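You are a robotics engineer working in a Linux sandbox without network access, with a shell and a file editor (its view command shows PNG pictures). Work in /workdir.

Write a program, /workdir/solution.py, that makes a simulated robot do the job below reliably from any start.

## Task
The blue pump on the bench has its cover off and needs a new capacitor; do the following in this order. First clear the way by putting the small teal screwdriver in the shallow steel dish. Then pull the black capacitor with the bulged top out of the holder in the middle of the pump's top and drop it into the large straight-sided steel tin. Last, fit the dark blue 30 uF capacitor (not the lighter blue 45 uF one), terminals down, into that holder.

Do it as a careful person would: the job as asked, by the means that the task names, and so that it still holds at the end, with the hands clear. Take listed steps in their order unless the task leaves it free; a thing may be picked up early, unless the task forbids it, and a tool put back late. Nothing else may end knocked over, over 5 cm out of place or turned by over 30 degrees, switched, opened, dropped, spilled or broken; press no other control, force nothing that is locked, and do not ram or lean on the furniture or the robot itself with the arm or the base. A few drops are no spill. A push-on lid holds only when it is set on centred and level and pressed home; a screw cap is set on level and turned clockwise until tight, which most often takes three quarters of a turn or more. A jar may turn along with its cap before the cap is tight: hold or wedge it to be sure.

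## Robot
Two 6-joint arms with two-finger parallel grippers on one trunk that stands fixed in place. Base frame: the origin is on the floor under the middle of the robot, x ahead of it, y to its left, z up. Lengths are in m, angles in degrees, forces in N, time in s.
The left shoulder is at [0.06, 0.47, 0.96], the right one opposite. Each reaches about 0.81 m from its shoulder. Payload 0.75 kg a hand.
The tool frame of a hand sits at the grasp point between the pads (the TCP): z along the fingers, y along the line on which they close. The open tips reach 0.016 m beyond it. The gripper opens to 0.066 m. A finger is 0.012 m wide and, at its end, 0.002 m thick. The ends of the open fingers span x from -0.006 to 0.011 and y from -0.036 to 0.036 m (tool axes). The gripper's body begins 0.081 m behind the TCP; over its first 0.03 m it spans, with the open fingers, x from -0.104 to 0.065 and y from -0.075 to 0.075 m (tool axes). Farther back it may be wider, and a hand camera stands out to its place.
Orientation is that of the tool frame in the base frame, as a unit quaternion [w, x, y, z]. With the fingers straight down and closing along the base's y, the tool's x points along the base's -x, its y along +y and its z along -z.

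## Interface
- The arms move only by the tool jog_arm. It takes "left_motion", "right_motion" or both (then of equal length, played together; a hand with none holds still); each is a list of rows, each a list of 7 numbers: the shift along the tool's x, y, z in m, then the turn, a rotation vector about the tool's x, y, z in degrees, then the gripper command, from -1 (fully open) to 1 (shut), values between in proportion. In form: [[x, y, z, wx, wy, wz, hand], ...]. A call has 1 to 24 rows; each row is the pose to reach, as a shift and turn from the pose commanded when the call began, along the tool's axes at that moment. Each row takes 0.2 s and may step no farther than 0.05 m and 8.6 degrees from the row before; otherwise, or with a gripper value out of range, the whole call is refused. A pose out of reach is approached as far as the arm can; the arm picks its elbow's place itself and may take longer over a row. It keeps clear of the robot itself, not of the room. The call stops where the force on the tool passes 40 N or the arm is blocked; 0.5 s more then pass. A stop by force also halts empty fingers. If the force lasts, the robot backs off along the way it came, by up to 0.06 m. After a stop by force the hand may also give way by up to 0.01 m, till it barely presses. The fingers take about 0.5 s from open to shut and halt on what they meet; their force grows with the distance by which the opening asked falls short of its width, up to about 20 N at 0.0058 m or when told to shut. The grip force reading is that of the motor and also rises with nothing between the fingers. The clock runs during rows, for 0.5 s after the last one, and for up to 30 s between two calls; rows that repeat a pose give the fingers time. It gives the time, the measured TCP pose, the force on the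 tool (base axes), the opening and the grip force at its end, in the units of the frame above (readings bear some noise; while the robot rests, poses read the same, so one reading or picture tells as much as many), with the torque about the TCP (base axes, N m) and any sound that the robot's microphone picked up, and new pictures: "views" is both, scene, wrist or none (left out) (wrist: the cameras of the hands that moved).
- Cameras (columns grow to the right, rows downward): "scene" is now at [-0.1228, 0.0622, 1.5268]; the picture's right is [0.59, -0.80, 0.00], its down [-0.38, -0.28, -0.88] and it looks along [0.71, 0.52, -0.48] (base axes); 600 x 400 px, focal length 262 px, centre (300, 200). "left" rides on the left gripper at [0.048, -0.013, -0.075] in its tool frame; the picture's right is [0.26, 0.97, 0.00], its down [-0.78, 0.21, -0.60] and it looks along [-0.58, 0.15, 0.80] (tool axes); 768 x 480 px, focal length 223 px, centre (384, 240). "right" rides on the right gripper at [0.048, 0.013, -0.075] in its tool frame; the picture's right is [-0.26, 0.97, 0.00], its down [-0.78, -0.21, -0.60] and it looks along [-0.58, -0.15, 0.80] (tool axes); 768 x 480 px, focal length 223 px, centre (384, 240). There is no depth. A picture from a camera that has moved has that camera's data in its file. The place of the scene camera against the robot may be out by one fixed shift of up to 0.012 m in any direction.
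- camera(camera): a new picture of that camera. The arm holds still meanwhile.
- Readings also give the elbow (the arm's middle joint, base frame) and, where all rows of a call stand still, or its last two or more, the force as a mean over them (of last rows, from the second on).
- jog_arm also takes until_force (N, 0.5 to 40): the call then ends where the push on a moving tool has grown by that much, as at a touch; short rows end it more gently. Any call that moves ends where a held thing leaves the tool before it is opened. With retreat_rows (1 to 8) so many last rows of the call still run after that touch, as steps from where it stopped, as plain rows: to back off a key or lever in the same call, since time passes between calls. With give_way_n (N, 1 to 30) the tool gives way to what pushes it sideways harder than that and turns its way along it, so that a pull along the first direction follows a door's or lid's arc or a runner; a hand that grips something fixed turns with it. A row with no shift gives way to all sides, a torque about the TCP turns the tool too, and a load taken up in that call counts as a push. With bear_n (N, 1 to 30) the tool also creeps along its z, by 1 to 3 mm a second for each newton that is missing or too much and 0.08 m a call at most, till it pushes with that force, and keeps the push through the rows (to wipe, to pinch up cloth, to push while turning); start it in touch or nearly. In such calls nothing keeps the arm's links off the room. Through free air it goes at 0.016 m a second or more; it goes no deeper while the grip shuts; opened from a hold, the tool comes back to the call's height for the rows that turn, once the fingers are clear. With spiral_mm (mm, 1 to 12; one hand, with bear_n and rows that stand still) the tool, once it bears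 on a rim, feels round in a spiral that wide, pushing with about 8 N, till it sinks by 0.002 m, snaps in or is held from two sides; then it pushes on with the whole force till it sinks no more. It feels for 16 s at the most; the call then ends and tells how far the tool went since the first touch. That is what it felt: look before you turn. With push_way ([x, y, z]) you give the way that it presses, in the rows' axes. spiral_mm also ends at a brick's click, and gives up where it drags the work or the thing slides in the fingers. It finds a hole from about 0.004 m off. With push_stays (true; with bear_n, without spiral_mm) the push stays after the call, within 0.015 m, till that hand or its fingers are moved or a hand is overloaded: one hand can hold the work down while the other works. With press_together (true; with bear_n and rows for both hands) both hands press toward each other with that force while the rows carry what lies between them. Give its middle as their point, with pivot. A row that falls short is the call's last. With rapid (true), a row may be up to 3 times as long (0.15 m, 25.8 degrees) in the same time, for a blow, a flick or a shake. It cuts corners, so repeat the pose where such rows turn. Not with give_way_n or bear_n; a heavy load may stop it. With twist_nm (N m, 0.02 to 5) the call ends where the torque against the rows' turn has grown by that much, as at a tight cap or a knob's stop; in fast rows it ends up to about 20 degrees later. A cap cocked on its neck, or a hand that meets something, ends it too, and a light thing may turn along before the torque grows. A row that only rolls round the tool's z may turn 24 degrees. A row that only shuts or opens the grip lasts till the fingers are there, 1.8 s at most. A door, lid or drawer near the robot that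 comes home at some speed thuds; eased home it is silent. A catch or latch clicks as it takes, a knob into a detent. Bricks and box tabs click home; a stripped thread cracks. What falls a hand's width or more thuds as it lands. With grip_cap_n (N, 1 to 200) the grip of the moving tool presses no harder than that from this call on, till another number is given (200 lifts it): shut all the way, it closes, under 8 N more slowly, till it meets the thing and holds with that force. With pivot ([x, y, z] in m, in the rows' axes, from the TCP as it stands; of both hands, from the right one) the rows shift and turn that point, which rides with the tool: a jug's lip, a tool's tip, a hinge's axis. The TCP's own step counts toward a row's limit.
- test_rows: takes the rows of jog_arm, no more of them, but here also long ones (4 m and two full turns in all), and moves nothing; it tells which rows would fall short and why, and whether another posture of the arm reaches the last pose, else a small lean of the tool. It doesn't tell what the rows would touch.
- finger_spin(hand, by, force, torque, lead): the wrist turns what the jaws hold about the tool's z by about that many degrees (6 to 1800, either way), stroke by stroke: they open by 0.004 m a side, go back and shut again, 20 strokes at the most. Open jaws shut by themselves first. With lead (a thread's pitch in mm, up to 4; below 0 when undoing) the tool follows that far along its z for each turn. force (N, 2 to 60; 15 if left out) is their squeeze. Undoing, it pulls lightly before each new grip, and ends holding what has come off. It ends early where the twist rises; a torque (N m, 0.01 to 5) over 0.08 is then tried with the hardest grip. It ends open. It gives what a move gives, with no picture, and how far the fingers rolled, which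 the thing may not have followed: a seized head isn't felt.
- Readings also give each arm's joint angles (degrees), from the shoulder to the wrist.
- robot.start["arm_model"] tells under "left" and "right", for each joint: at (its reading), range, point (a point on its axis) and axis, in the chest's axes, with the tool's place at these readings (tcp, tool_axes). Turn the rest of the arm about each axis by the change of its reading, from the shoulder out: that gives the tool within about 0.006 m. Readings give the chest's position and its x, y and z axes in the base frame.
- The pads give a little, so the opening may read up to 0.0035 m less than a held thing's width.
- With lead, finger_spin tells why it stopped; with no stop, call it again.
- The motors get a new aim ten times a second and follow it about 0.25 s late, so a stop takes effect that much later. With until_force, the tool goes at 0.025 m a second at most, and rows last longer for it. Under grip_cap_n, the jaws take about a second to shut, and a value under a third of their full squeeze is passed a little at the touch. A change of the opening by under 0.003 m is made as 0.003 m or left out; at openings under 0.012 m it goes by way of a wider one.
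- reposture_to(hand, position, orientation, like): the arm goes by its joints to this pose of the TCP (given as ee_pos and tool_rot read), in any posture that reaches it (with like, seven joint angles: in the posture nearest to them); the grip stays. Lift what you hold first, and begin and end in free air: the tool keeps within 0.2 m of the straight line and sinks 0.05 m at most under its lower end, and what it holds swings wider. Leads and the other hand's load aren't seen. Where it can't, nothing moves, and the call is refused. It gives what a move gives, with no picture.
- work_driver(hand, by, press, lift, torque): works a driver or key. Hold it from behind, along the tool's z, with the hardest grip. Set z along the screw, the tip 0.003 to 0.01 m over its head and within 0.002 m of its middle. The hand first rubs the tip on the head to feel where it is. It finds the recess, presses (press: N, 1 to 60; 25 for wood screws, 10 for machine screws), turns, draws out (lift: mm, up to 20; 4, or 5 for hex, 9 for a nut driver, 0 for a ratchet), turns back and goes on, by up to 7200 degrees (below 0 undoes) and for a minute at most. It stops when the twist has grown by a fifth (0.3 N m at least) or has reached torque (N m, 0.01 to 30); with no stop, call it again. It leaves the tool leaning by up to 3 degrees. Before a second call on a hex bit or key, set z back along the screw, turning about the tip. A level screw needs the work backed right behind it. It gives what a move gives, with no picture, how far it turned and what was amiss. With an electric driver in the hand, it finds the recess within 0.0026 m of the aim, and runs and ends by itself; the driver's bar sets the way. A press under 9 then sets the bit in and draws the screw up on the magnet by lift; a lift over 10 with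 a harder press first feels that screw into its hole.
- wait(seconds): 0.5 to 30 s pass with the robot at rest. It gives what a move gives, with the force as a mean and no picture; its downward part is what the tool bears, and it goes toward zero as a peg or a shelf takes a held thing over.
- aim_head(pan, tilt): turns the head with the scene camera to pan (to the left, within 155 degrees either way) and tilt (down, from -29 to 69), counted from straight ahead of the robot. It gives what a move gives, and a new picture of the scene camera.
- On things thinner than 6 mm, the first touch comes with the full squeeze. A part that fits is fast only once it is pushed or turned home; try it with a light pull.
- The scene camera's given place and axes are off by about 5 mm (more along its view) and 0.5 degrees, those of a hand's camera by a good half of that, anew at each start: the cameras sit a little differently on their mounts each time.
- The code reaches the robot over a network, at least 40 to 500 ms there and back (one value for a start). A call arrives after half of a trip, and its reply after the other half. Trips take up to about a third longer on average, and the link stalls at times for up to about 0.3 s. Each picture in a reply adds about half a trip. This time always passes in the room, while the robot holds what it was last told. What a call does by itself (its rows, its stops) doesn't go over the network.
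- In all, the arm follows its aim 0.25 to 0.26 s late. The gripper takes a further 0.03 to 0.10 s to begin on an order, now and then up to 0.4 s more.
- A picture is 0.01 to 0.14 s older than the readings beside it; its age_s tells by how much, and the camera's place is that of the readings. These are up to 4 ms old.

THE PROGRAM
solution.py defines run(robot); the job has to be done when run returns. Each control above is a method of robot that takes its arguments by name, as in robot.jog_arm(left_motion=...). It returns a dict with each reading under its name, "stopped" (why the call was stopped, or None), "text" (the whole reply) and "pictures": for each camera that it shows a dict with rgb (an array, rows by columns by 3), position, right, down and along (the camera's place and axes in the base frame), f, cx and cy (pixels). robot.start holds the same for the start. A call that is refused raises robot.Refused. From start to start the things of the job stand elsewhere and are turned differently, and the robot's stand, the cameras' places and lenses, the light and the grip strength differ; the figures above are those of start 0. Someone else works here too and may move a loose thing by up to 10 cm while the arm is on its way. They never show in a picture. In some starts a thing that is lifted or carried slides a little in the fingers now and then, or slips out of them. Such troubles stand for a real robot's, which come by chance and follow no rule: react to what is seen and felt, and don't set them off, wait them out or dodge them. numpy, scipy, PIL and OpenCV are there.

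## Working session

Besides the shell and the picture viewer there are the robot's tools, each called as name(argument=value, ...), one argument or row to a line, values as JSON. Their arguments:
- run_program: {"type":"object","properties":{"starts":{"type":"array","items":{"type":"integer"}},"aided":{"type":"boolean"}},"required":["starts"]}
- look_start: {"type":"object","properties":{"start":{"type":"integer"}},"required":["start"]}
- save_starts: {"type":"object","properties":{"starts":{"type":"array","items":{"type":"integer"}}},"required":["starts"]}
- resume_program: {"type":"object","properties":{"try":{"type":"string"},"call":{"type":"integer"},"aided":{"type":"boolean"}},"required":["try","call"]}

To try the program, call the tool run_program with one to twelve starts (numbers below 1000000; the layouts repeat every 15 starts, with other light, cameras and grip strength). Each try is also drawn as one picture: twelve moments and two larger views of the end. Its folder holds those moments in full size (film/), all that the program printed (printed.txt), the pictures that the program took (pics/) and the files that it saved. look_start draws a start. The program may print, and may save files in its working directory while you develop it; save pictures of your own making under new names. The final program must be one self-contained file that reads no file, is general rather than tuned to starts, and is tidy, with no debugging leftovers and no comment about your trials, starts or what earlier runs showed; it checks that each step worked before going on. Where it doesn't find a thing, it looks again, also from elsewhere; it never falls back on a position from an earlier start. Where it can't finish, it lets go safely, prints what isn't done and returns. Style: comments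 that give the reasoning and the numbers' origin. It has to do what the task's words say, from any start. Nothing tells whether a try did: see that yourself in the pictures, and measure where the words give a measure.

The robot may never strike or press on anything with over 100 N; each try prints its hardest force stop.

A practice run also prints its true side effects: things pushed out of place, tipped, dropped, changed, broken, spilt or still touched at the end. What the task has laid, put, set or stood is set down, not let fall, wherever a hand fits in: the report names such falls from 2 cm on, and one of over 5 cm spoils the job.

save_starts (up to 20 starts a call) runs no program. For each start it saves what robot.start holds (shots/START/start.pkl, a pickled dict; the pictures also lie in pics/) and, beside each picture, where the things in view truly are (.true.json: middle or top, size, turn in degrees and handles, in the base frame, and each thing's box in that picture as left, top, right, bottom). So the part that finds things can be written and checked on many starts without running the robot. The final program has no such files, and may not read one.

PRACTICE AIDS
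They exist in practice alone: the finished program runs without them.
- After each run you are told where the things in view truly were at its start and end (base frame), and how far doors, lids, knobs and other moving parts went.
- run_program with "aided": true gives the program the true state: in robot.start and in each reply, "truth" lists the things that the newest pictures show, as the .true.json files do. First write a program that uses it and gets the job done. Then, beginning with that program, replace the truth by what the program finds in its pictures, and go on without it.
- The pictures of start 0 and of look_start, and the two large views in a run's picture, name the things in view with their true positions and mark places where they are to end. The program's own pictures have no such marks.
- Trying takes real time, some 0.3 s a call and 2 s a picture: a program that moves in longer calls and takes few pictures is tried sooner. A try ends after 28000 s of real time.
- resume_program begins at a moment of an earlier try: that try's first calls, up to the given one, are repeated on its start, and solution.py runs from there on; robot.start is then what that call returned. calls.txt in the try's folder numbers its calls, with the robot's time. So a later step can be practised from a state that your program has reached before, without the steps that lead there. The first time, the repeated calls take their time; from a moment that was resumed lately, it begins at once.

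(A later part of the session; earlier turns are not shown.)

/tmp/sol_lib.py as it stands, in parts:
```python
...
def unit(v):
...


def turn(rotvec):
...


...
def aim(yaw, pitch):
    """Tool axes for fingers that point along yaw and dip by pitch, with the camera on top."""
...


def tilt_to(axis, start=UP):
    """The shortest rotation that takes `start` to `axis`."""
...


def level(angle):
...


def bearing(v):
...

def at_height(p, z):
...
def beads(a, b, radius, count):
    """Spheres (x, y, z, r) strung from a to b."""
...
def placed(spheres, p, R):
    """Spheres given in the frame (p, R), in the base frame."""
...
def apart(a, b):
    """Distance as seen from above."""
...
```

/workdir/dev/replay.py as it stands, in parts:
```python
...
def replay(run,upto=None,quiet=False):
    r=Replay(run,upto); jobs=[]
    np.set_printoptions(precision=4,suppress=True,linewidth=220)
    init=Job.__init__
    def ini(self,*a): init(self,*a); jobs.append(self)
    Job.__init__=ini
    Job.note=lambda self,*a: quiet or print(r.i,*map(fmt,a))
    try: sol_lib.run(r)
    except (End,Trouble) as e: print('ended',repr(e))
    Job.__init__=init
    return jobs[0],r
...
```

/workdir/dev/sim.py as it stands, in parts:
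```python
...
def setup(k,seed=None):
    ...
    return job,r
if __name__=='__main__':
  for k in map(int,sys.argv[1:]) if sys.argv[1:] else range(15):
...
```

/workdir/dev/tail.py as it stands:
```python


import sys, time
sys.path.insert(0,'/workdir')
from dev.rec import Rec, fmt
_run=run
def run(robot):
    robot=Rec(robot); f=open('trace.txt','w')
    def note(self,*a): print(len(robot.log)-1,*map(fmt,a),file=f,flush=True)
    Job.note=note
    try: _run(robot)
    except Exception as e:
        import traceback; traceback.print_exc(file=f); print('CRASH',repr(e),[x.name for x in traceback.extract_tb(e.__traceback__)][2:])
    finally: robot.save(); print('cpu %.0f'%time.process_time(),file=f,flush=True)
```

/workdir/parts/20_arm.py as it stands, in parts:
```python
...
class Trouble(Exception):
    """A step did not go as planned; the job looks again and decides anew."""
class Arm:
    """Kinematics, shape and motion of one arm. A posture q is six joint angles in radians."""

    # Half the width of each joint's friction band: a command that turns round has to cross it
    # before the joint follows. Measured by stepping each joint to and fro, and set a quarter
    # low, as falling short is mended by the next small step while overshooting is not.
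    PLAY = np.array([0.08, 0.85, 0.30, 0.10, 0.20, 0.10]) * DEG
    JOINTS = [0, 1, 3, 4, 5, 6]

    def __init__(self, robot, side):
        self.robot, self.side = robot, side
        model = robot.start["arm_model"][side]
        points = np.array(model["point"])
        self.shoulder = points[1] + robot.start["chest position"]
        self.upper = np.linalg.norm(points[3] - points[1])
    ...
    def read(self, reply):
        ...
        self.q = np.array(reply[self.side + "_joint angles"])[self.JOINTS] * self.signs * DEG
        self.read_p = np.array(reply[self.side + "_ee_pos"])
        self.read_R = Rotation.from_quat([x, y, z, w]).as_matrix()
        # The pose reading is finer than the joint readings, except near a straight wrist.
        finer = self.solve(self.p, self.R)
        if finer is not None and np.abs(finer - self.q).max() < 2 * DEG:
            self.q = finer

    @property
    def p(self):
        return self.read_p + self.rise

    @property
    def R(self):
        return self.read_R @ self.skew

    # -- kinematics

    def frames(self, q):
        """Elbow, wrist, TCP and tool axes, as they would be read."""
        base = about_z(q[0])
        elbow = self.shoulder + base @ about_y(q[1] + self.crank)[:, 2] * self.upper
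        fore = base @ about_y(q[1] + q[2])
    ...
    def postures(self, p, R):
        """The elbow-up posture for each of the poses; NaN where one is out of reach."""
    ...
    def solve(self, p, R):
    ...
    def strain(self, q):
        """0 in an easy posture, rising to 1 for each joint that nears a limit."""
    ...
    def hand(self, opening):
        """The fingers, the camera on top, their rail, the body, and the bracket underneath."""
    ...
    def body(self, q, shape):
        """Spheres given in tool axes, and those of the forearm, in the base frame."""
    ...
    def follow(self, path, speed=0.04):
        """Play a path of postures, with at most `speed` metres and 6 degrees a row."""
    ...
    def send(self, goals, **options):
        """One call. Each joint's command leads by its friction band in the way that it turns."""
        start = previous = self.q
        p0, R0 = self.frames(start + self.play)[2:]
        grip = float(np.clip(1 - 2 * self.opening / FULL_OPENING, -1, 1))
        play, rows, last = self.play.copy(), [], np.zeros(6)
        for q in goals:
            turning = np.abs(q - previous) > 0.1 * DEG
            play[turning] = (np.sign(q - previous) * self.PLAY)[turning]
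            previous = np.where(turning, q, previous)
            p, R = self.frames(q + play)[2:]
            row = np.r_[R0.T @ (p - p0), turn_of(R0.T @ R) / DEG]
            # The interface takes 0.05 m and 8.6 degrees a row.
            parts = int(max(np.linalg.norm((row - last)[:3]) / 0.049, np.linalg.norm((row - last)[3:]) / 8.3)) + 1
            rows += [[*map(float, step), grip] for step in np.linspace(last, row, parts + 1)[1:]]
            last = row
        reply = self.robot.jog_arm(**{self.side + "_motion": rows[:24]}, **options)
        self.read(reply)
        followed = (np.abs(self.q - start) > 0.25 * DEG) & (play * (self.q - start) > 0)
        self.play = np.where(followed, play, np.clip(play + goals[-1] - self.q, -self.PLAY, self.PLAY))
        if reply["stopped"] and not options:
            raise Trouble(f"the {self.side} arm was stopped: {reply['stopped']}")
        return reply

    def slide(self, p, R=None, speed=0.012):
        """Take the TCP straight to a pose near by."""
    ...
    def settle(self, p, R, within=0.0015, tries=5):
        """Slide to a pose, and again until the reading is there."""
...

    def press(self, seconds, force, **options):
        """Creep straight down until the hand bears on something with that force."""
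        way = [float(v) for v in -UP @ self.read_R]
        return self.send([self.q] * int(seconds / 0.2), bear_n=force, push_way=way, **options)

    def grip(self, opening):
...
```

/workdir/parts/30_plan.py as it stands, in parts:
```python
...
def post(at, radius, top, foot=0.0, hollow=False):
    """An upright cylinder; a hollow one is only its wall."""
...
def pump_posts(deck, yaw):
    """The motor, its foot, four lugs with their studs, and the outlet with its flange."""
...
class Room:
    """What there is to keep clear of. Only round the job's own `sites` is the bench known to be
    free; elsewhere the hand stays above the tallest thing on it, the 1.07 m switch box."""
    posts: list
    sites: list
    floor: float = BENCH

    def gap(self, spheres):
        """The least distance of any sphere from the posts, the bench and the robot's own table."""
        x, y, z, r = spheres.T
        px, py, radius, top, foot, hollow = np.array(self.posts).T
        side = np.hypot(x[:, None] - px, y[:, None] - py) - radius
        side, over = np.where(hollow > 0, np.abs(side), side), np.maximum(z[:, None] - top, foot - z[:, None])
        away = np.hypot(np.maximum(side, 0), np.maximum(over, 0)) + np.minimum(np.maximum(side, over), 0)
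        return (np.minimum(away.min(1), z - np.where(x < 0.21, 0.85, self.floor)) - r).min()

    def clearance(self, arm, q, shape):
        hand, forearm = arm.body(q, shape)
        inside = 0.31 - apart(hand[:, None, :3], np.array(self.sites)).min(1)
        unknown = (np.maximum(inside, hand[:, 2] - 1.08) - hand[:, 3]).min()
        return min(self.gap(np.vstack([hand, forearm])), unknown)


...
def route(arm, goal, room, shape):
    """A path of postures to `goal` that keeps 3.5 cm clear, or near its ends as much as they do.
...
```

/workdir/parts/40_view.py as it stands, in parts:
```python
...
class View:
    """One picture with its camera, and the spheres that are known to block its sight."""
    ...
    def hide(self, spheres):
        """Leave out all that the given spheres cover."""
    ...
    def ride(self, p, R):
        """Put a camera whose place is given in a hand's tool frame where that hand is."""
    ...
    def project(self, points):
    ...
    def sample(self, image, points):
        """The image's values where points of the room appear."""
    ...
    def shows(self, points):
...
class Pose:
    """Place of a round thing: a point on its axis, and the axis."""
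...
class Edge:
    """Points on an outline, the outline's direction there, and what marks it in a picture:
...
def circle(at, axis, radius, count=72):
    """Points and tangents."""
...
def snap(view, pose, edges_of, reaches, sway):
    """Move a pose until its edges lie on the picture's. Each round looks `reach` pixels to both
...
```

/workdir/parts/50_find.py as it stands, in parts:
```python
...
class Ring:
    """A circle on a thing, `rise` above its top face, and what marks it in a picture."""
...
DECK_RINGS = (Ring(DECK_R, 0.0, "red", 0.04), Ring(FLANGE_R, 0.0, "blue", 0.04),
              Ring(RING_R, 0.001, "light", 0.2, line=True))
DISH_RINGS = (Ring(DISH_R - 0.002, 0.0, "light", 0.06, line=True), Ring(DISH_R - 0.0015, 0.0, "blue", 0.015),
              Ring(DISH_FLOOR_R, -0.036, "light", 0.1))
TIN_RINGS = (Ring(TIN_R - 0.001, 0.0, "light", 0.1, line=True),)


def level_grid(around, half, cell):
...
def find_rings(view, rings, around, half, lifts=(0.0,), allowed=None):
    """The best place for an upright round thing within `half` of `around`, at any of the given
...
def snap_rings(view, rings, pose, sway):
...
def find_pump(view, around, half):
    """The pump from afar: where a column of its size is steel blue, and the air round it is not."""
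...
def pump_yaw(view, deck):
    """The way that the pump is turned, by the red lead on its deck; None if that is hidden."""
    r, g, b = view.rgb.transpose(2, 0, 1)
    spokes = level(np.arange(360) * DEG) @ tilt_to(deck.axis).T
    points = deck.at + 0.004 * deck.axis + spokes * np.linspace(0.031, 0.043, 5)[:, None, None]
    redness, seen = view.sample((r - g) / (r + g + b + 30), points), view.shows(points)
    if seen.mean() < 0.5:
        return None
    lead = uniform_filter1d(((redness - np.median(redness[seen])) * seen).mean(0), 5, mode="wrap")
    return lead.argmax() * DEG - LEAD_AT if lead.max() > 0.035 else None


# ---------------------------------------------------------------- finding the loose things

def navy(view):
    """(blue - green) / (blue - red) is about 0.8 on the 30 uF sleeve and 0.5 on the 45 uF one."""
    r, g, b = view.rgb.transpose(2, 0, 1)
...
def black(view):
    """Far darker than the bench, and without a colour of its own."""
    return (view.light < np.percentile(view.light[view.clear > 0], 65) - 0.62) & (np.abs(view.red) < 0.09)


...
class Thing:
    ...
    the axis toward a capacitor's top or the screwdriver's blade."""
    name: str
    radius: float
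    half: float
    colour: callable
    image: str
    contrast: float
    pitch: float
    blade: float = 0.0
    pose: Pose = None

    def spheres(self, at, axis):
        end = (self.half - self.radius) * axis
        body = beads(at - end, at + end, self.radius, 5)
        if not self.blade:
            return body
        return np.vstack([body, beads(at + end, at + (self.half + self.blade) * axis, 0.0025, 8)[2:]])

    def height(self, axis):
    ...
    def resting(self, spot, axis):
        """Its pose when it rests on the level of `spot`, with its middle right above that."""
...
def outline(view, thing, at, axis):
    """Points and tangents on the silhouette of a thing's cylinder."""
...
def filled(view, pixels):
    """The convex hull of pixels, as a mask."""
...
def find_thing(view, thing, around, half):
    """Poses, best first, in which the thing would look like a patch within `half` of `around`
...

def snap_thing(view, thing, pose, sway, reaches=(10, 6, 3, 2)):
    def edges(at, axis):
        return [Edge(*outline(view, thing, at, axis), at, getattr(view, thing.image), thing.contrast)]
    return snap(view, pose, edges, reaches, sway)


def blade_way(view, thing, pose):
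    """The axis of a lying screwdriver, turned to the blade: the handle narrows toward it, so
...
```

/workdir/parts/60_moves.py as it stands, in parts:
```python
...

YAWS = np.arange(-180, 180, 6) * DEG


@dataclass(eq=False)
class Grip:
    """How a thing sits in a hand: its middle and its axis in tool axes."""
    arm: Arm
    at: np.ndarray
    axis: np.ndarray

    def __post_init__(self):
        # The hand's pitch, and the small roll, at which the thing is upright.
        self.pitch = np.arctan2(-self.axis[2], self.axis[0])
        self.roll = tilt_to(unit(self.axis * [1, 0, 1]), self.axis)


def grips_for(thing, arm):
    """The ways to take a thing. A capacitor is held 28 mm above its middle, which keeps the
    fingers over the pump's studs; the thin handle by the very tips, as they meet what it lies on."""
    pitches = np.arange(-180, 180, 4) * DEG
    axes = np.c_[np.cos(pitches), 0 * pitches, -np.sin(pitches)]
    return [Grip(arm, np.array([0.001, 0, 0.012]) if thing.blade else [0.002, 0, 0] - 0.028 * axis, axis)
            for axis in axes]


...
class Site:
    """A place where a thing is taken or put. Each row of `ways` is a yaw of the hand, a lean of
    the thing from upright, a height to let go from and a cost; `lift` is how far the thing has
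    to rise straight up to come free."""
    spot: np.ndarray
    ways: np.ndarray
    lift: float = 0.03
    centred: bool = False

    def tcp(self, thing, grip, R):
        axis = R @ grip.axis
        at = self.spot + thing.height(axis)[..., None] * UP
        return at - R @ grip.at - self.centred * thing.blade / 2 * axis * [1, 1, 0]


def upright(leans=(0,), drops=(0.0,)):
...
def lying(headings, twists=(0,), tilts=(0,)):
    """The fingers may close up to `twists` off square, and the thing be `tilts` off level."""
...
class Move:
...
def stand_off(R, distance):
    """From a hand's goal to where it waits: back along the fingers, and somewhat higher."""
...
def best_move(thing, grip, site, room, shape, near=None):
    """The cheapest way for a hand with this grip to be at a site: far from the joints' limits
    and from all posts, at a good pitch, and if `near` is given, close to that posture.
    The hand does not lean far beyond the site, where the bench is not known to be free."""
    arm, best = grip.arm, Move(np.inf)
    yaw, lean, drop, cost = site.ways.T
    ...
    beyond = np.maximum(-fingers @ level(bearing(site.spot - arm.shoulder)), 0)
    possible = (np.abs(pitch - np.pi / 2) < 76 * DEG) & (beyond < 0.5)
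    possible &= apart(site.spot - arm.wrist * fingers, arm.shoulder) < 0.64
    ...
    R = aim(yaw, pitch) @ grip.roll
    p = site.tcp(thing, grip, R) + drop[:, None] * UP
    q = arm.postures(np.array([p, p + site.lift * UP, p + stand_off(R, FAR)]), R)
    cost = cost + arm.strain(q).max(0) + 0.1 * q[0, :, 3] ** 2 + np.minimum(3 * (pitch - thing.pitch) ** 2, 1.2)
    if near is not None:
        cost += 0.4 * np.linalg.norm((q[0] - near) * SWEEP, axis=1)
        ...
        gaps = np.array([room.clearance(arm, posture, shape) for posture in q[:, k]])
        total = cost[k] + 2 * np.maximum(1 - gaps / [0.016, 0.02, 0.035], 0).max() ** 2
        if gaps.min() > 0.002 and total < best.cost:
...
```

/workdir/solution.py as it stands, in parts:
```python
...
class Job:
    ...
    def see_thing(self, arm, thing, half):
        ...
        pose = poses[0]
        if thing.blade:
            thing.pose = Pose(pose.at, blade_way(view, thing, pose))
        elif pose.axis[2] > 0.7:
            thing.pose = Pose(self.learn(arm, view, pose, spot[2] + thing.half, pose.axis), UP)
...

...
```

```bash
cd /workdir && cp -r parts parts_v1 && python3 - <<'E'
import re
def sub(f,a,b):
    s=open(f).read(); assert s.count(a)==1,(f,a,s.count(a)); open(f,'w').write(s.replace(a,b))
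open('parts/00_head.py','w').write('''"""Clear the top of the blue pump, and swap its bulged capacitor for the 30 uF one.

The head camera finds the pump, the dish, the tin and the new capacitor roughly. As the hands lie
millimetres and degrees from where they are read, every grasp and every delivery is then measured
again in the picture of the hand that does it. Lengths are in metres and angles in radians.
"""
from contextlib import suppress
from dataclasses import dataclass, field

import cv2
import numpy as np
from scipy.ndimage import map_coordinates, uniform_filter1d
from scipy.sparse.csgraph import dijkstra
from scipy.spatial.transform import Rotation

DEG = np.pi / 180
UP = np.array([0.0, 0.0, 1.0])

# Sizes of the things, and heights above the floor as they stand on the bench. They were measured
# by fitting circles to close pictures. No place or heading is assumed.
BENCH = 0.780
# The deck is the pump's brown top. A dark flange runs round it, a white ring round its holder.
DECK, DECK_R, FLANGE_R = 1.093, 0.0653, 0.0775
RING_R, HOLDER_DEPTH = 0.0231, 0.044
STUD_XY, STUD_R, STUD_RISE, LUG_R = 0.060, 0.004, 0.022, 0.016
PIPE_AT, PIPE_R, PIPE_TOP = 0.125, 0.026, 1.045
# Where the red lead lies on the deck, counted from the pump's back.
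LEAD_AT = 115 * DEG
DISH_R, DISH_TOP, DISH_FLOOR_R, DISH_FLOOR = 0.075, 0.822, 0.0625, 0.792
TIN_R, TIN_TOP, TIN_FLOOR = 0.060, 0.870, 0.785
''')
f='parts/20_arm.py'
sub(f,'''Measured by stepping each joint to and fro, and set a quarter
    # low, as falling short is mended by the next small step while overshooting is not.
    PLAY = np.array([0.08, 0.85, 0.30, 0.10, 0.20, 0.10]) * DEG''','''Measured by stepping each joint to and fro, and set a little
    # low, as falling short is mended by the next small step while overshooting is not.
    PLAY = np.array([0.13, 0.92, 0.43, 0.12, 0.20, 0.08]) * DEG''')
sub(f,'> 0.1 * DEG\n','> 0.03 * DEG\n')
sub(f,'''        reply = self.robot.jog_arm(**{self.side + "_motion": rows[:24]}, **options)
        self.read(reply)
''','''        try:
            reply = self.robot.jog_arm(**{self.side + "_motion": rows[:24]}, **options)
        except self.robot.Refused as refusal:
            raise Trouble(f"a move was refused: {refusal}") from refusal
        self.read(reply)
''')
sub(f,'''        if reply["stopped"] and not options:
            raise Trouble(f"the {self.side} arm was stopped: {reply['stopped']}")
        return reply
''','''        if reply["stopped"]:
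            self.play[:] = 0
            raise Trouble(f"the {self.side} arm was {reply['stopped']}")
''')
sub(f,'''    def press(self, seconds, force, **options):
        """Creep straight down until the hand bears on something with that force."""
        way = [float(v) for v in -UP @ self.read_R]
        return self.send([self.q] * int(seconds / 0.2), bear_n=force, push_way=way, **options)
''','''    def nudge(self, point, axis, goal):
        """Take a point that rides with the tool a few millimetres to `goal`, keeping `axis` about
        upright. A joint with a wide friction band lands badly when it turns round, so the others
        stand in for it: half a millimetre off counts like two degrees of lean."""
        def miss(q):
            p, R = self.pose(q)
            return np.r_[(p + R @ point - goal) / 0.0005, (R @ axis)[:2] / (2 * DEG)]

        slopes = np.array([miss(self.q + step) - miss(self.q) for step in 1e-4 * np.eye(6)]).T / 1e-4
        weights = np.full(6, 1 / (10 * DEG))
        for _ in range(3):
            step = np.linalg.solve(slopes.T @ slopes + np.diag(weights ** 2), -slopes.T @ miss(self.q))
            weights = np.where(step * self.play < 0.5 * self.PLAY * np.abs(step), (self.PLAY / (0.45 * DEG)) ** 3 / DEG, weights)
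        step = np.where(np.abs(step) > 0.15 * self.PLAY, step, 0)
        self.send([self.q + step / 2, self.q + step])

    def press(self, seconds, force):
        """Creep straight down until the hand bears on something with that force."""
        self.send([self.q] * int(seconds / 0.2), bear_n=force, push_way=[float(v) for v in -UP @ self.read_R])
''')
f='parts/30_plan.py'
sub(f,'''    """What there is to keep clear of. Only round the job's own `sites` is the bench known to be
    free; elsewhere the hand stays above the tallest thing on it, the 1.07 m switch box."""
    posts: list
    sites: list
''','''    """What there is to keep clear of. Only round the job's own `sites`, and hardly farther `back`
    than they, is the bench taken to be free; elsewhere the hand stays above the tallest thing on
    it, the 1.07 m switch box."""
    posts: list
    sites: np.ndarray
    back: np.ndarray
''')
sub(f,'''        inside = 0.31 - apart(hand[:, None, :3], np.array(self.sites)).min(1)
''','''        inside = np.minimum(0.31 - apart(hand[:, None, :3], self.sites).min(1),
                            (self.sites @ self.back).max() + 0.07 - hand[:, :3] @ self.back)
''')
f='parts/50_find.py'
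sub(f,'''TIN_RINGS = (Ring(TIN_R - 0.001, 0.0, "light", 0.1, line=True),)''','''TIN_RINGS = (Ring(TIN_R - 0.001, 0.0, "light", 0.1, line=True),)
# From afar the tin's thin rim is faint, and the dark wall inside it has to help.
FAR_TIN_RINGS = (Ring(TIN_R - 0.001, 0.0, "light", 0.05, line=True), Ring(TIN_R - 0.005, 0.0, "dark", 0.2))''')
sub(f,'''    """Far darker than the bench, and without a colour of its own."""
    return (view.light < np.percentile(view.light[view.clear > 0], 65) - 0.62) & (np.abs(view.red) < 0.09)
''','''    """Far darker than the bench, and no warmer in tone than the black fingers: shadows on wood,
    and the tin's inside, are warmer."""
    neutral = np.median(view.red[view.clear == 0])
    return (view.light < np.percentile(view.light[view.clear > 0], 65) - 0.45) & (view.red < neutral + 0.015)
''')
sub(f,'''    blade: float = 0.0
    pose: Pose = None
''','''    vessel: Vessel = None
    blade: float = 0.0
    pose: Pose = None
    doubts: list = field(default_factory=list)
''')
sub(f,'''@dataclass
class Thing:''','''@dataclass(eq=False)
class Vessel:
    """`at` is the middle of its rim; `doubts` are places where a close look did not find it."""
    name: str
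    rings: tuple
    far_rings: tuple
    radius: float
    top: float
    floor: float
    at: np.ndarray = None
    doubts: list = field(default_factory=list)


@dataclass(eq=False)
class Thing:''')
sub(f,'''def snap_thing(view, thing, pose, sway, reaches=(10, 6, 3, 2)):
    def edges(at, axis):
        return [Edge(*outline(view, thing, at, axis), at, getattr(view, thing.image), thing.contrast)]
    return snap(view, pose, edges, reaches, sway)
''','''def snap_thing(view, thing, guesses, sway, floor=0.0):
    """The best fit of a capacitor's outline from any of the guesses. Below `floor` it is hidden."""
    def edges(at, axis):
        points, tangents = outline(view, thing, at, axis)
        shown = points[:, 2] > floor
        return [Edge(points[shown], tangents[shown], at, getattr(view, thing.image), thing.contrast)]
    return max((snap(view, pose, edges, (10, 6, 3, 2), sway) for pose in guesses), key=lambda pose: pose.fit)
''')
f='parts/60_moves.py'
sub(f,'''YAWS = np.arange(-180, 180, 6) * DEG
''','''YAWS = np.arange(-180, 180, 6) * DEG
# A hand stops to look at these distances from where it is going.
FAR, NEAR = 0.10, 0.045
''')
sub(f,'''    """The ways to take a thing. A capacitor is held 28 mm above its middle, which keeps the
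    fingers over the pump's studs; the thin handle by the very tips, as they meet what it lies on."""''','''    """The ways to take a thing. A capacitor is held 71 mm above its foot, which keeps the fingers
    over the pump's studs, and far enough out for the camera to see that foot. The thin handle is
    held by the very tips, as they meet what it lies on."""''')
sub(f,'''    return [Grip(arm, np.array([0.001, 0, 0.012]) if thing.blade else [0.002, 0, 0] - 0.028 * axis, axis)
            for axis in axes]''','''    if thing.blade:
        return [Grip(arm, np.array([0.001, 0, 0.012]), axis) for axis in axes]
    return [Grip(arm, [0.002, 0, 0.003] - (0.071 - thing.half) * axis, axis) for axis in axes]''')
sub(f,'''to rise straight up to come free."""''','''to rise straight up to come free. Beyond the `steepest` pitch the camera would not see the
    work. The goal of a step is `final`, and takes the screwdriver by its whole length."""''')
sub(f,'''    centred: bool = False
''','''    steepest: float = 110 * DEG
    final: bool = False
''')
sub(f,'self.centred *','self.final *')
sub(f,'''(np.abs(pitch - np.pi / 2) < 76 * DEG) & (beyond < 0.5)''','''(pitch > 14 * DEG) & (pitch < site.steepest) & (beyond < 0.5)''')
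sub(f,'''    p = site.tcp(thing, grip, R) + drop[:, None] * UP
    q = arm.postures(np.array([p, p + site.lift * UP, p + stand_off(R, FAR)]), R)
''','''    p = site.tcp(thing, grip, R)
    low, high = p + drop[:, None] * UP, p + site.lift * UP
    q = arm.postures(np.array([low, high, low + stand_off(R, FAR), high + stand_off(R, NEAR)]), R)
''')
sub(f,'[0.016, 0.02, 0.035]','[0.016, 0.02, 0.035, 0.025]')
E
cat > parts/70_job.py <<'E'


# ---------------------------------------------------------------- knowing what is where

# Before a hand has learnt how it is off, things may seem this much too high or too low to it.
LIFTS = np.arange(-0.03, 0.031, 0.0075)


class Scene:
    """All that is known of the bench, and how pictures keep it up to date. What has no known
    place, or has lost it, is None."""

    def __init__(self, robot):
        self.robot = robot
        self.arms = [Arm(robot, "left"), Arm(robot, "right")]
        self.dish = Vessel("dish", DISH_RINGS, DISH_RINGS, DISH_R, DISH_TOP, DISH_FLOOR)
        self.tin = Vessel("tin", TIN_RINGS, FAR_TIN_RINGS, TIN_R, TIN_TOP, TIN_FLOOR)
        self.driver = Thing("screwdriver", 0.0068, 0.0245, teal, "teal", 0.06, 55 * DEG, self.dish, blade=0.040)
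        self.old = Thing("bulged capacitor", 0.020, 0.0405, black, "dark", 0.2, 35 * DEG, self.tin)
        self.new = Thing("30 uF capacitor", 0.020, 0.0425, navy, "navy", 0.08, 26 * DEG)
        self.vessels, self.things = (self.dish, self.tin), (self.driver, self.old, self.new)
        self.deck = self.yaw = None
        self.held = self.grip = None

    def note(self, *a):
        pass

    def room(self, without=None):
        posts, sites = pump_posts(self.deck, self.yaw or 0.0), [self.deck]
        posts += [post(arm.shoulder, 0.08, 1.0) for arm in self.arms]
        for vessel in self.vessels:
            if vessel.at is not None:
                posts += [post(vessel.at, vessel.radius, vessel.top, hollow=True),
                          post(vessel.at, vessel.radius, vessel.floor - 0.004)]
                sites.append(vessel.at)
        for thing in self.things:
            if thing.pose:
                sites.append(thing.pose.at)
                if thing not in (self.held, without):
                    posts += [post(s, s[3], s[2] + s[3] + 0.009 * (thing is self.old))
                              for s in thing.spheres(thing.pose.at, thing.pose.axis)]
        return Room(posts, np.array(sites), level(self.yaw or 0.0))

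    def shape(self, arm):
        if self.held and self.grip.arm is arm:
            return np.vstack([arm.hand(arm.width), self.held.spheres(self.grip.at, self.grip.axis)])
        return arm.hand(max(arm.width, arm.opening))

    def vessel_under(self, at):
        return next((v for v in self.vessels if v.at is not None and apart(at, v.at) < v.radius - 0.01), None)

    def level_under(self, at):
        vessel = self.vessel_under(at)
        return vessel.floor if vessel else DECK if apart(at, self.deck) < FLANGE_R + 0.015 else BENCH

    def on_pump(self, thing):
        return thing is not self.held and thing.pose is not None and thing.pose.at[2] > PIPE_TOP

    def in_holder(self, thing):
        return self.on_pump(thing) and thing.pose.axis[2] > 0.9 and apart(thing.pose.at, self.deck) < 0.008

    def is_home(self, thing):
        if thing.vessel:
            return self.vessel_under(thing.pose.at) is thing.vessel
        return self.in_holder(thing) and thing.pose.at[2] - thing.half < DECK - HOLDER_DEPTH + 0.005

    def plausible(self, item, at):
        """Within the arms' reach, in front of the robot's table, and not found wrong twice."""
        reach = np.minimum(*(apart(at, arm.shoulder) for arm in self.arms))
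        return (reach < 0.82) & (at[..., 0] > 0.23) & (sum(apart(at, doubt) < 0.05 for doubt in item.doubts) < 2)

    # -- pictures

    def head_view(self, pan, tilt):
        reply = self.robot.aim_head(pan=float(np.clip(pan / DEG, -150, 150)), tilt=float(min(tilt / DEG, 68)))
        blockers = []
        for arm in self.arms:
            elbow, wrist = arm.frames(arm.q)[:2]
            blockers += [arm.body(arm.q, self.shape(arm))[0] + [0, 0, 0, 0.012], beads(elbow, wrist, 0.05, 8),
                         beads(arm.shoulder, elbow, 0.045, 8), beads(elbow, elbow, 0.08, 1),
                         beads(arm.shoulder, arm.shoulder - 0.1 * UP, 0.1, 2)]
        return View(reply["pictures"]["scene"], np.vstack(blockers))

    def hand_view(self, arm):
        """A picture of a hand's camera. A load is measured in it, and then left out of it."""
        fingers = arm.fingers(arm.width, 9) + [0, 0, 0, 0.003]
        picture = self.robot.camera(camera=arm.side)["pictures"][arm.side]
        view = View(picture, placed(fingers, arm.p, arm.R), arm)
        if self.held and self.grip.arm is arm:
            self.see_load(view)
        return view

    def learn(self, view, pose, height, upright=False):
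        """A thing at a known height, the more so an upright one, tells how the hand is off.
        Returns its place as seen with that correction."""
        arm = view.arm
        rotation = tilt_to(UP, pose.axis) if upright else np.eye(3)
        at = arm.p + rotation @ (pose.at - arm.p)
        arm.skew = arm.read_R.T @ rotation @ arm.R
        arm.rise = arm.rise + (height - at[2]) * UP
        view.ride(arm.p, arm.R)
        return at_height(at, height)

    def load(self):
        arm = self.grip.arm
        return Pose(arm.p + arm.R @ self.grip.at, arm.R @ self.grip.axis)

    def see_load(self, view):
        """A capacitor may have slid down or swung in the fingers; it stays square to them."""
        thing, arm, pose = self.held, view.arm, self.load()
        if arm.width < thing.radius:
            raise Trouble(f"the {thing.name} has slipped out")
        if not thing.blade:
            square = arm.R @ unit(self.grip.axis * [1, 0, 1])
            guesses = [Pose(pose.at - slide * UP, square) for slide in (0, 0.012, 0.025)]
            seen = snap_thing(view, thing, guesses, 2 * DEG, DECK - 0.001 if apart(pose.at, self.deck) < 0.01 else 0)
            self.note("load", seen.fit, (seen.at - arm.p) @ arm.R, seen.axis @ arm.R)
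            if seen.fit > 0.45:
                pose, self.grip = seen, Grip(arm, (seen.at - arm.p) @ arm.R, seen.axis @ arm.R)
        view.hide(thing.spheres(pose.at, pose.axis) + [0, 0, 0, 0.003])

    def see_deck(self, view, half=0.04):
        rough, clear = find_rings(view, DECK_RINGS, self.deck, half, LIFTS), view.clear
        if self.in_holder(self.old) or self.in_holder(self.new):
            view.hide(beads(rough.at + 0.01 * UP, rough.at + 0.027 * UP, 0.022, 3))
        deck = snap_rings(view, DECK_RINGS, rough, 2 * DEG)
        view.clear = clear
        self.note("deck", rough.fit, deck.fit, deck.at, deck.axis)
        if rough.fit < 0.2 or deck.fit < 0.4:
            raise Trouble("the pump's top is not seen")
        shift = self.learn(view, deck, DECK, upright=True) - self.deck
        for thing in filter(self.on_pump, self.things):
            thing.pose = Pose(thing.pose.at + shift, thing.pose.axis)
        self.deck = self.deck + shift

    def vote_vessel(self, view, vessel, rings, around, half, lifts):
        others = [v.at for v in self.vessels if v is not vessel and v.at is not None] + [self.deck]
        return find_rings(view, rings, at_height(around, vessel.top), half, lifts,
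                          lambda at: self.plausible(vessel, at) & np.all([apart(at, o) > 0.11 for o in others], 0))

    def see_vessel(self, view, vessel):
        """It may have been moved by 0.1 m."""
        rough = self.vote_vessel(view, vessel, vessel.rings, vessel.at, 0.13, LIFTS)
        fine = snap_rings(view, vessel.rings, rough, 0.5 * DEG)
        self.note(vessel.name, rough.fit, fine.fit, fine.at)
        if rough.fit < 0.2 or fine.fit < 0.45:
            vessel.doubts.append(vessel.at)
            vessel.at = None
            raise Trouble(f"the {vessel.name} is not where it was")
        vessel.at = self.learn(view, fine, vessel.top)

    def spot_in_holder(self, view, thing):
        guesses = [thing.resting(self.deck - depth * UP, UP) for depth in (HOLDER_DEPTH, 0.025, 0.005)]
        pose = snap_thing(view, thing, guesses, 2 * DEG, DECK + 0.003)
        self.note("holder", thing.name, pose.fit, pose.at - self.deck, pose.axis)
        depth = DECK + thing.half - pose.at[2]
        if pose.fit > 0.45 and apart(pose.at, self.deck) < 0.008 and 0 < depth < HOLDER_DEPTH + 0.008:
            return Pose(self.deck + (thing.half - min(depth, HOLDER_DEPTH)) * UP, UP)
        return None

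    def spot_in_tin(self, view, thing):
        """There it may lean any way, so it is only asked that half its end's worth of its colour
        shows in the tin's mouth."""
        mouth = filled(view, view.project(circle(self.tin.at, UP, TIN_R - 0.006)[0]))
        radius = thing.radius * view.f / np.linalg.norm(self.tin.at - 0.03 * UP - view.eye)
        share = (thing.colour(view) & mouth & view.clear).sum() / (np.pi * radius ** 2)
        self.note("in tin", share)
        return thing.resting(at_height(self.tin.at, TIN_FLOOR), UP) if share > 0.5 else None

    def spot_resting(self, view, thing, around, half, levels):
        """The best pose of a thing that stands or lies near `around` on one of the levels."""
        poses = [pose for z in levels for pose in find_thing(view, thing, at_height(around, z), half)
                 if self.level_under(pose.at) == z and self.plausible(thing, pose.at)]
        poses = sorted(poses, key=lambda pose: -pose.fit)[:3]
        self.note(thing.name, poses)
        if not view.arm:
            # From as far as the head, standing and lying look alike.
            return next((pose for pose in poses if pose.axis[2] > 0.7 and pose.fit > 0.4), None)
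        if not thing.blade:
            poses = [snap_thing(view, thing, [pose], 2 * DEG) for pose in poses]
            self.note(thing.name, poses)
        pose = max(poses, key=lambda pose: pose.fit, default=None)
        if pose is None or pose.fit < 0.5:
            return None
        if thing.blade:
            return Pose(pose.at, blade_way(view, thing, pose))
        if pose.axis[2] > 0.7:
            return Pose(self.learn(view, pose, self.level_under(pose.at) + thing.half, upright=True), UP)
        return Pose(self.learn(view, pose, self.level_under(pose.at) + thing.radius), unit(pose.axis * [1, 1, 0]))

    def spot(self, view, thing, around, half, with_pump):
        """Where a hand's picture shows a thing; None if it does not."""
        pose = None
        if with_pump and not thing.blade:
            pose = self.spot_in_holder(view, thing)
        if not pose and thing is self.old and self.tin.at is not None and apart(around, self.tin.at) < half:
            pose = self.spot_in_tin(view, thing)
        return pose or self.spot_resting(view, thing, around, half, [DECK] * with_pump + [DISH_FLOOR, TIN_FLOOR, BENCH])

    def see_thing(self, arm, thing, half):
        """A close look at a thing, and at what it is on or in."""
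        view, with_pump = self.hand_view(arm), self.on_pump(thing)
        if with_pump:
            self.see_deck(view)
        elif self.vessel_under(thing.pose.at):
            self.see_vessel(view, self.vessel_under(thing.pose.at))
        around = thing.pose.at
        thing.pose = self.spot(view, thing, around, half, with_pump)
        if thing.pose is None:
            thing.doubts.append(around)
            raise Trouble(f"the {thing.name} is not where it was")


# ---------------------------------------------------------------- the job

# Putting a thing down to take it anew costs as much as two joints at their limits.
RELAY = 2.5


class Job(Scene):
    def __init__(self, robot):
        super().__init__(robot)
        self.arm = self.arms[0]
        self.taken = []
        # After each trouble the choice among good ways gets more varied, so as not to repeat it.
        self.variety, self.random = 0.0, np.random.default_rng(0)

    # -- getting about

    def travel(self, arm, p, R):
        q = arm.solve(p, R)
        if q is None:
            raise Trouble("a pose is out of reach")
        for other in self.arms:
            if other is not arm:
                self.park(other)
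        self.go(arm, q)

    def go(self, arm, goal):
        """The arm halts at each corner of its way, or it would cut them."""
        self.arm = arm
        for q in route(arm, goal, self.room(), self.shape(arm)):
            arm.follow([q])

    def park(self, arm):
        if np.abs(arm.q - arm.home)[:3].max() > 6 * DEG:
            self.go(arm, np.r_[arm.home[:3], 0, 70 * DEG, arm.q[5]])

    # -- searching

    def lookouts(self):
        """Pictures of the bench: the head's, then those of hands held high over the pump and
        to both sides of it."""
        for arm in self.arms:
            self.park(arm)
        way = self.deck - 0.25 * UP - self.robot.start["pictures"]["scene"]["position"]
        yield self.head_view(bearing(way), np.arctan2(-way[2], np.hypot(*way[:2])))
        aside = np.cross(unit(way * [1, 1, 0]), UP)
        for shift, turn_by in ((0, 0.25), (0, -0.25), (0.2, 0), (0, 0.6), (0.4, 0), (-0.15, 0)):
            target = self.deck + shift * aside - 0.1 * (shift != 0) * np.cross(UP, aside)
            arm = min(self.arms, key=lambda arm: apart(arm.shoulder, target))
            for pitch in np.arange(42, 15, -4) * DEG:
                R = aim(bearing(target - arm.shoulder) + turn_by, pitch)
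                q = arm.solve(target - 0.10 * R[:, 2] + 0.08 * UP, R)
                if q is not None and arm.strain(q) < 0.6:
                    self.travel(arm, *arm.pose(q))
                    yield self.hand_view(arm)
                    break

    def seek_pump(self):
        """From afar; in the first picture, else with the head turned this way and that."""
        view = View(self.robot.start["pictures"]["scene"])
        for pan in self.random.permutation([0, 45, -45, 90, -90]):
            pump = find_pump(view, np.array([0.5, 0, 0]), 1.1)
            self.note("pump", pump)
            if pump.fit > 0.3 and not self.variety:
                break
            view = self.head_view(pan * DEG, 35 * DEG)
        self.deck = pump.at
        self.old.pose = self.old.resting(self.deck - HOLDER_DEPTH * UP, UP)

    def missing(self):
        return (["pump"] * (self.yaw is None) + [v.name for v in self.vessels if v.at is None]
                + [thing.name for thing in self.things if thing.pose is None])

    def survey(self):
        """Find all that has no known place. Small and black things are left to the hands' cameras."""
        if self.yaw is None:
            self.seek_pump()
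        for view in self.lookouts():
            with_pump = False
            if view.arm:
                with suppress(Trouble):
                    self.see_deck(view, 0.12)
                    with_pump = True
            if with_pump and self.yaw is None:
                self.yaw = pump_yaw(view, self.deck)
            for vessel in self.vessels:
                if vessel.at is None:
                    pose = self.vote_vessel(view, vessel, vessel.far_rings, self.deck, 0.6, (-0.01, 0, 0.01))
                    self.note("survey", vessel.name, pose)
                    vessel.at = at_height(pose.at, vessel.top) if pose.fit > 0.38 else None
            for thing in self.things:
                if thing.pose is None and view.arm:
                    thing.pose = self.spot(view, thing, self.deck, 0.7, with_pump)
                elif thing.pose is None and thing is self.new:
                    thing.pose = self.spot_resting(view, thing, self.deck, 0.7, [BENCH])
            if not self.missing():
                return
        raise Trouble("not found: " + ", ".join(self.missing()))

    # -- planning

    def varied(self, site):
        site.ways[:, 3] += self.variety * self.random.random(len(site.ways))
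        return site

    def site_of(self, thing, pose):
        """Where a thing is taken from."""
        spot, vessel = pose.at - thing.height(pose.axis) * UP, self.vessel_under(pose.at)
        if pose.axis[2] > 0.7:
            ways = upright()
        else:
            ways = lying([bearing(pose.axis)], np.arange(-40, 41, 5) if thing.blade else (0,))
        rim = vessel.top + 0.025 if vessel else DECK + 0.012 if spot[2] > 1.0 else 0
        return self.varied(Site(spot, ways, max(rim - spot[2], 0.03)))

    def goal_of(self, thing):
        if thing is self.new:
            site = Site(self.deck - HOLDER_DEPTH * UP, upright(), HOLDER_DEPTH + 0.015, 50 * DEG, True)
        else:
            leans = (0, -15, 15, -45, 45, -90, 90, -135, 135, 180)
            ways = lying(YAWS, tilts=TILTS) if thing.blade else upright(leans, (0.015, 0.03, 0.05, 0.10))
            vessel = thing.vessel
            site = Site(at_height(vessel.at, vessel.floor), ways, vessel.top + 0.025 - vessel.floor, final=True)
        return self.varied(site)

    def rests(self, thing):
        """Free places on the bench, each as a site to put a thing and one to take it again. They
        lie between the pump's middle and the vessels' front, where there is sure to be bench."""
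        room, back = self.room(), level(self.yaw)
        room.floor = 0.0
        known = [v.at for v in self.vessels if v.at is not None] or [self.deck - 0.1 * back]
        front = np.mean(known, 0) @ back - 0.04
        for at in level_grid(at_height((self.deck + known[0]) / 2, BENCH), 0.2, 0.04).reshape(-1, 3):
            if (front < at @ back < self.deck @ back and room.gap(np.r_[at + 0.02 * UP, 0.06][None]) > 0
                    and all(apart(at, other) > 0.06 for other in self.taken)):
                for axis in level(np.arange(4) * 90 * DEG) if thing.blade else [UP]:
                    ways = lying([bearing(axis)], tilts=TILTS) if thing.blade else upright()
                    yield Site(at, ways), self.site_of(thing, thing.resting(at, axis))

    def plan(self, thing, aside=False):
        """The next grasp and where it is to lead: the goal if one grip serves both places, else
        a free spot on the bench from which one does. With `aside`, any free spot will do."""
        free, full, known = self.room(without=thing), self.room(), {}
        # The very tips are left out: they are meant to touch.
        hands = {arm: arm.hand(thing.opening) for arm in self.arms}
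        hands = {arm: shape[shape[:, 2] < 0] for arm, shape in hands.items()}

        def move(grip, site, taking):
            if (grip, site, taking) not in known:
                near = grip.arm.q if self.held or site is source else None
                shape = hands[grip.arm]
                if not taking:
                    shape = np.vstack([shape, thing.spheres(grip.at, grip.axis)[5:] * [1, 1, 1, 0]])
                known[grip, site, taking] = best_move(thing, grip, site, full if site is source else free, shape, near)
            return known[grip, site, taking]

        def leg(grips, start, end):
            best = np.inf, None, None
            for grip in grips:
                take = Move(0.0, grip) if start is None else move(grip, start, True)
                if take.cost < best[0]:
                    put = move(grip, end, False)
                    best = min(best, (take.cost + put.cost, take, put), key=lambda option: option[0])
            return best

        grips = [grip for arm in self.arms for grip in grips_for(thing, arm)]
        source, first = (None, [self.grip]) if self.held else (self.site_of(thing, thing.pose), grips)
        goal = None if aside else self.goal_of(thing)
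        cost, take, put = (np.inf, None, None) if aside else leg(first, source, goal)
        for rest, again in self.rests(thing) if cost > RELAY else ():
            there = leg(first, source, rest)
            if there[0] + RELAY < cost:
                onward = there[0] + RELAY + (0 if aside else leg(grips, again, goal)[0])
                if onward < cost:
                    cost, take, put = onward, there[1], there[2]
        if np.isinf(cost):
            raise Trouble(f"no way is found to move the {thing.name}")
        self.note("plan", cost, take.cost, put.cost, take.grip.arm.side, take.grip.pitch / DEG, put.site.final, put.site.spot, put.drop, bearing(put.R[:, 2]) / DEG)
        return take, put

    # -- taking

    def fetch(self, thing):
        """Look from afar, plan anew, and look twice more on the way in; then grip and lift."""
        looked = None
        for _ in range(4):
            take = self.plan(thing)[0]
            arm, grip, R = take.grip.arm, take.grip, take.R
            if arm is looked:
                break
            arm.opening = thing.opening
            self.travel(arm, thing.pose.at - R @ grip.at + stand_off(R, FAR), R)
            self.see_thing(arm, thing, 0.14)
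            looked = arm
        self.travel(arm, thing.pose.at - R @ grip.at + stand_off(R, NEAR), R)
        for distance in (NEAR, 0.012):
            before = thing.pose
            arm.settle(before.at - R @ grip.at + stand_off(R, distance), R, 0.003)
            self.see_thing(arm, thing, 0.14)
            if apart(thing.pose.at, before.at) > 0.02 or thing.pose.axis @ before.axis < 0.9:
                raise Trouble(f"the {thing.name} has moved")
        p = thing.pose.at - R @ grip.at
        arm.settle(p + 0.004 * UP, R, 0.002)
        arm.slide(p, R)
        arm.grip(0.0)
        # The pads give by up to 3.5 mm.
        if abs(arm.width + 0.0015 - 2 * thing.radius) > 0.004:
            raise Trouble(f"the fingers have missed the {thing.name}")
        self.held, self.grip = thing, Grip(arm, (thing.pose.at - arm.p) @ arm.R, grip.axis)
        self.lift(thing, take.site)

    def lift(self, thing, site):
        """A capacitor that has slid down hangs by its very rim; it is set back to be taken anew."""
        arm, planned, start = self.arm, self.grip, self.arm.p
        arm.settle(start + 0.03 * UP, arm.R, 0.005)
        self.hand_view(arm)
        slid = (arm.R @ (planned.at - self.grip.at))[2]
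        self.note("slid", slid * 1000)
        if slid > 0.01:
            arm.press(2, 2)
            self.let_go(thing)
            raise Trouble(f"the {thing.name} has slid in the fingers")
        arm.settle(start + (site.lift + slid) * UP, arm.R, 0.005)

    # -- putting

    def over(self, put, height):
        """The TCP that holds the load so high over its site, by what is known now."""
        site = self.goal_of(self.held) if put.site.final else put.site
        return site.tcp(self.held, self.grip, put.R) + height * UP

    def see_site(self, site):
        view = self.hand_view(self.arm)
        if site.final and self.held.vessel:
            self.see_vessel(view, self.held.vessel)
        elif site.final:
            self.see_deck(view)
        elif not bare(view, site.spot):
            self.taken.append(site.spot)
            raise Trouble("the spot on the bench is not free")

    def carry(self, thing, aside=False):
        """Take the load to where the plan says, looking twice on the way in, and leave it there."""
        arm, put = self.grip.arm, self.plan(thing, aside)[1]
        self.travel(arm, self.over(put, put.site.lift) + stand_off(put.R, NEAR), put.R)
        self.see_site(put.site)
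        if put.site.final:
            put = self.plan(thing)[1]
        before = self.over(put, put.site.lift)
        self.travel(arm, before, put.R)
        self.see_site(put.site)
        if apart(self.over(put, 0), before) > 0.025:
            raise Trouble(f"the place for the {thing.name} has moved")
        if put.site.final and thing is self.new:
            self.insert(thing, bearing(put.R[:, 2]))
        else:
            arm.settle(self.over(put, put.site.lift), put.R, 0.004)
            arm.settle(self.over(put, put.drop or 0.012), put.R, 0.003)
            if not put.drop:
                arm.press(2.4, 2)
        thing.pose = self.load()
        self.let_go(thing)
        arm.slide(arm.p + stand_off(arm.R, FAR - NEAR))
        self.see_thing(arm, thing, 0.14)

    def let_go(self, thing):
        """The fingers open only a little, as the holder or a vessel's wall may be near."""
        self.arm.grip(thing.opening - 0.008)
        self.held = self.grip = None
        self.arm.settle(self.arm.p + stand_off(self.arm.R, NEAR), self.arm.R, 0.008)

    def see_foot(self):
        """The load's foot against the holder's mouth, both taken from one picture."""
        self.see_deck(self.hand_view(self.arm))
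        pose = self.load()
        foot = pose.at - self.held.half * pose.axis - self.deck
        self.note("foot", foot * 1000, pose.axis / DEG)
        return foot

    def thread(self, aim_at):
        """Lower the foot into the holder by sight. That leaves under 2 mm all round, so the foot
        only passes the rim once it is within 0.8 mm. False if the rim stops it."""
        stalls, foot = 0, self.see_foot()
        for _ in range(16):
            if foot[2] < -0.010:
                return True
            entering = foot[2] < 0.001 or apart(foot, aim_at) < 0.0008
            height = foot[2] - 0.007 if entering else max(foot[2] - 0.004, 0.004)
            self.arm.nudge(self.grip.at - self.held.half * self.grip.axis, self.grip.axis,
                           self.deck + at_height(aim_at, height))
            before, foot = foot, self.see_foot()
            stalls += entering and before[2] - foot[2] < 0.002
            if stalls == 2:
                break
        return False

    def insert(self, thing, yaw):
        """Should the rim stop the foot, the pictures are a little off: it is aimed 1.5 mm to each side in turn."""
        arm = self.arm
        for aim_at in [np.zeros(3), *0.0015 * level(yaw + np.array([0, 180, 90, 270]) * DEG)]:
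            for height in (0.016, 0.009):
                R = aim(yaw, self.grip.pitch) @ self.grip.roll
                arm.settle(self.deck + (thing.half + height) * UP - R @ self.grip.at, R, 0.002)
                self.see_foot()
            if self.thread(aim_at):
                # The holder is a loose sleeve, so a light push takes it to the bottom.
                for force in (3, 7):
                    arm.press(3.6, force)
                    if self.see_foot()[2] < 0.004 - HOLDER_DEPTH:
                        break
                return
            arm.slide(arm.p + 0.018 * UP)
        raise Trouble("the capacitor does not go into the holder")

    # -- the steps

    def recover(self, thing):
        """After a trouble: see whether the load is still there, and draw back into free air."""
        arm = self.arm
        if self.held and self.grip.arm.width < thing.radius:
            if apart(self.grip.arm.p, thing.pose.at) > 0.06:
                thing.pose = None
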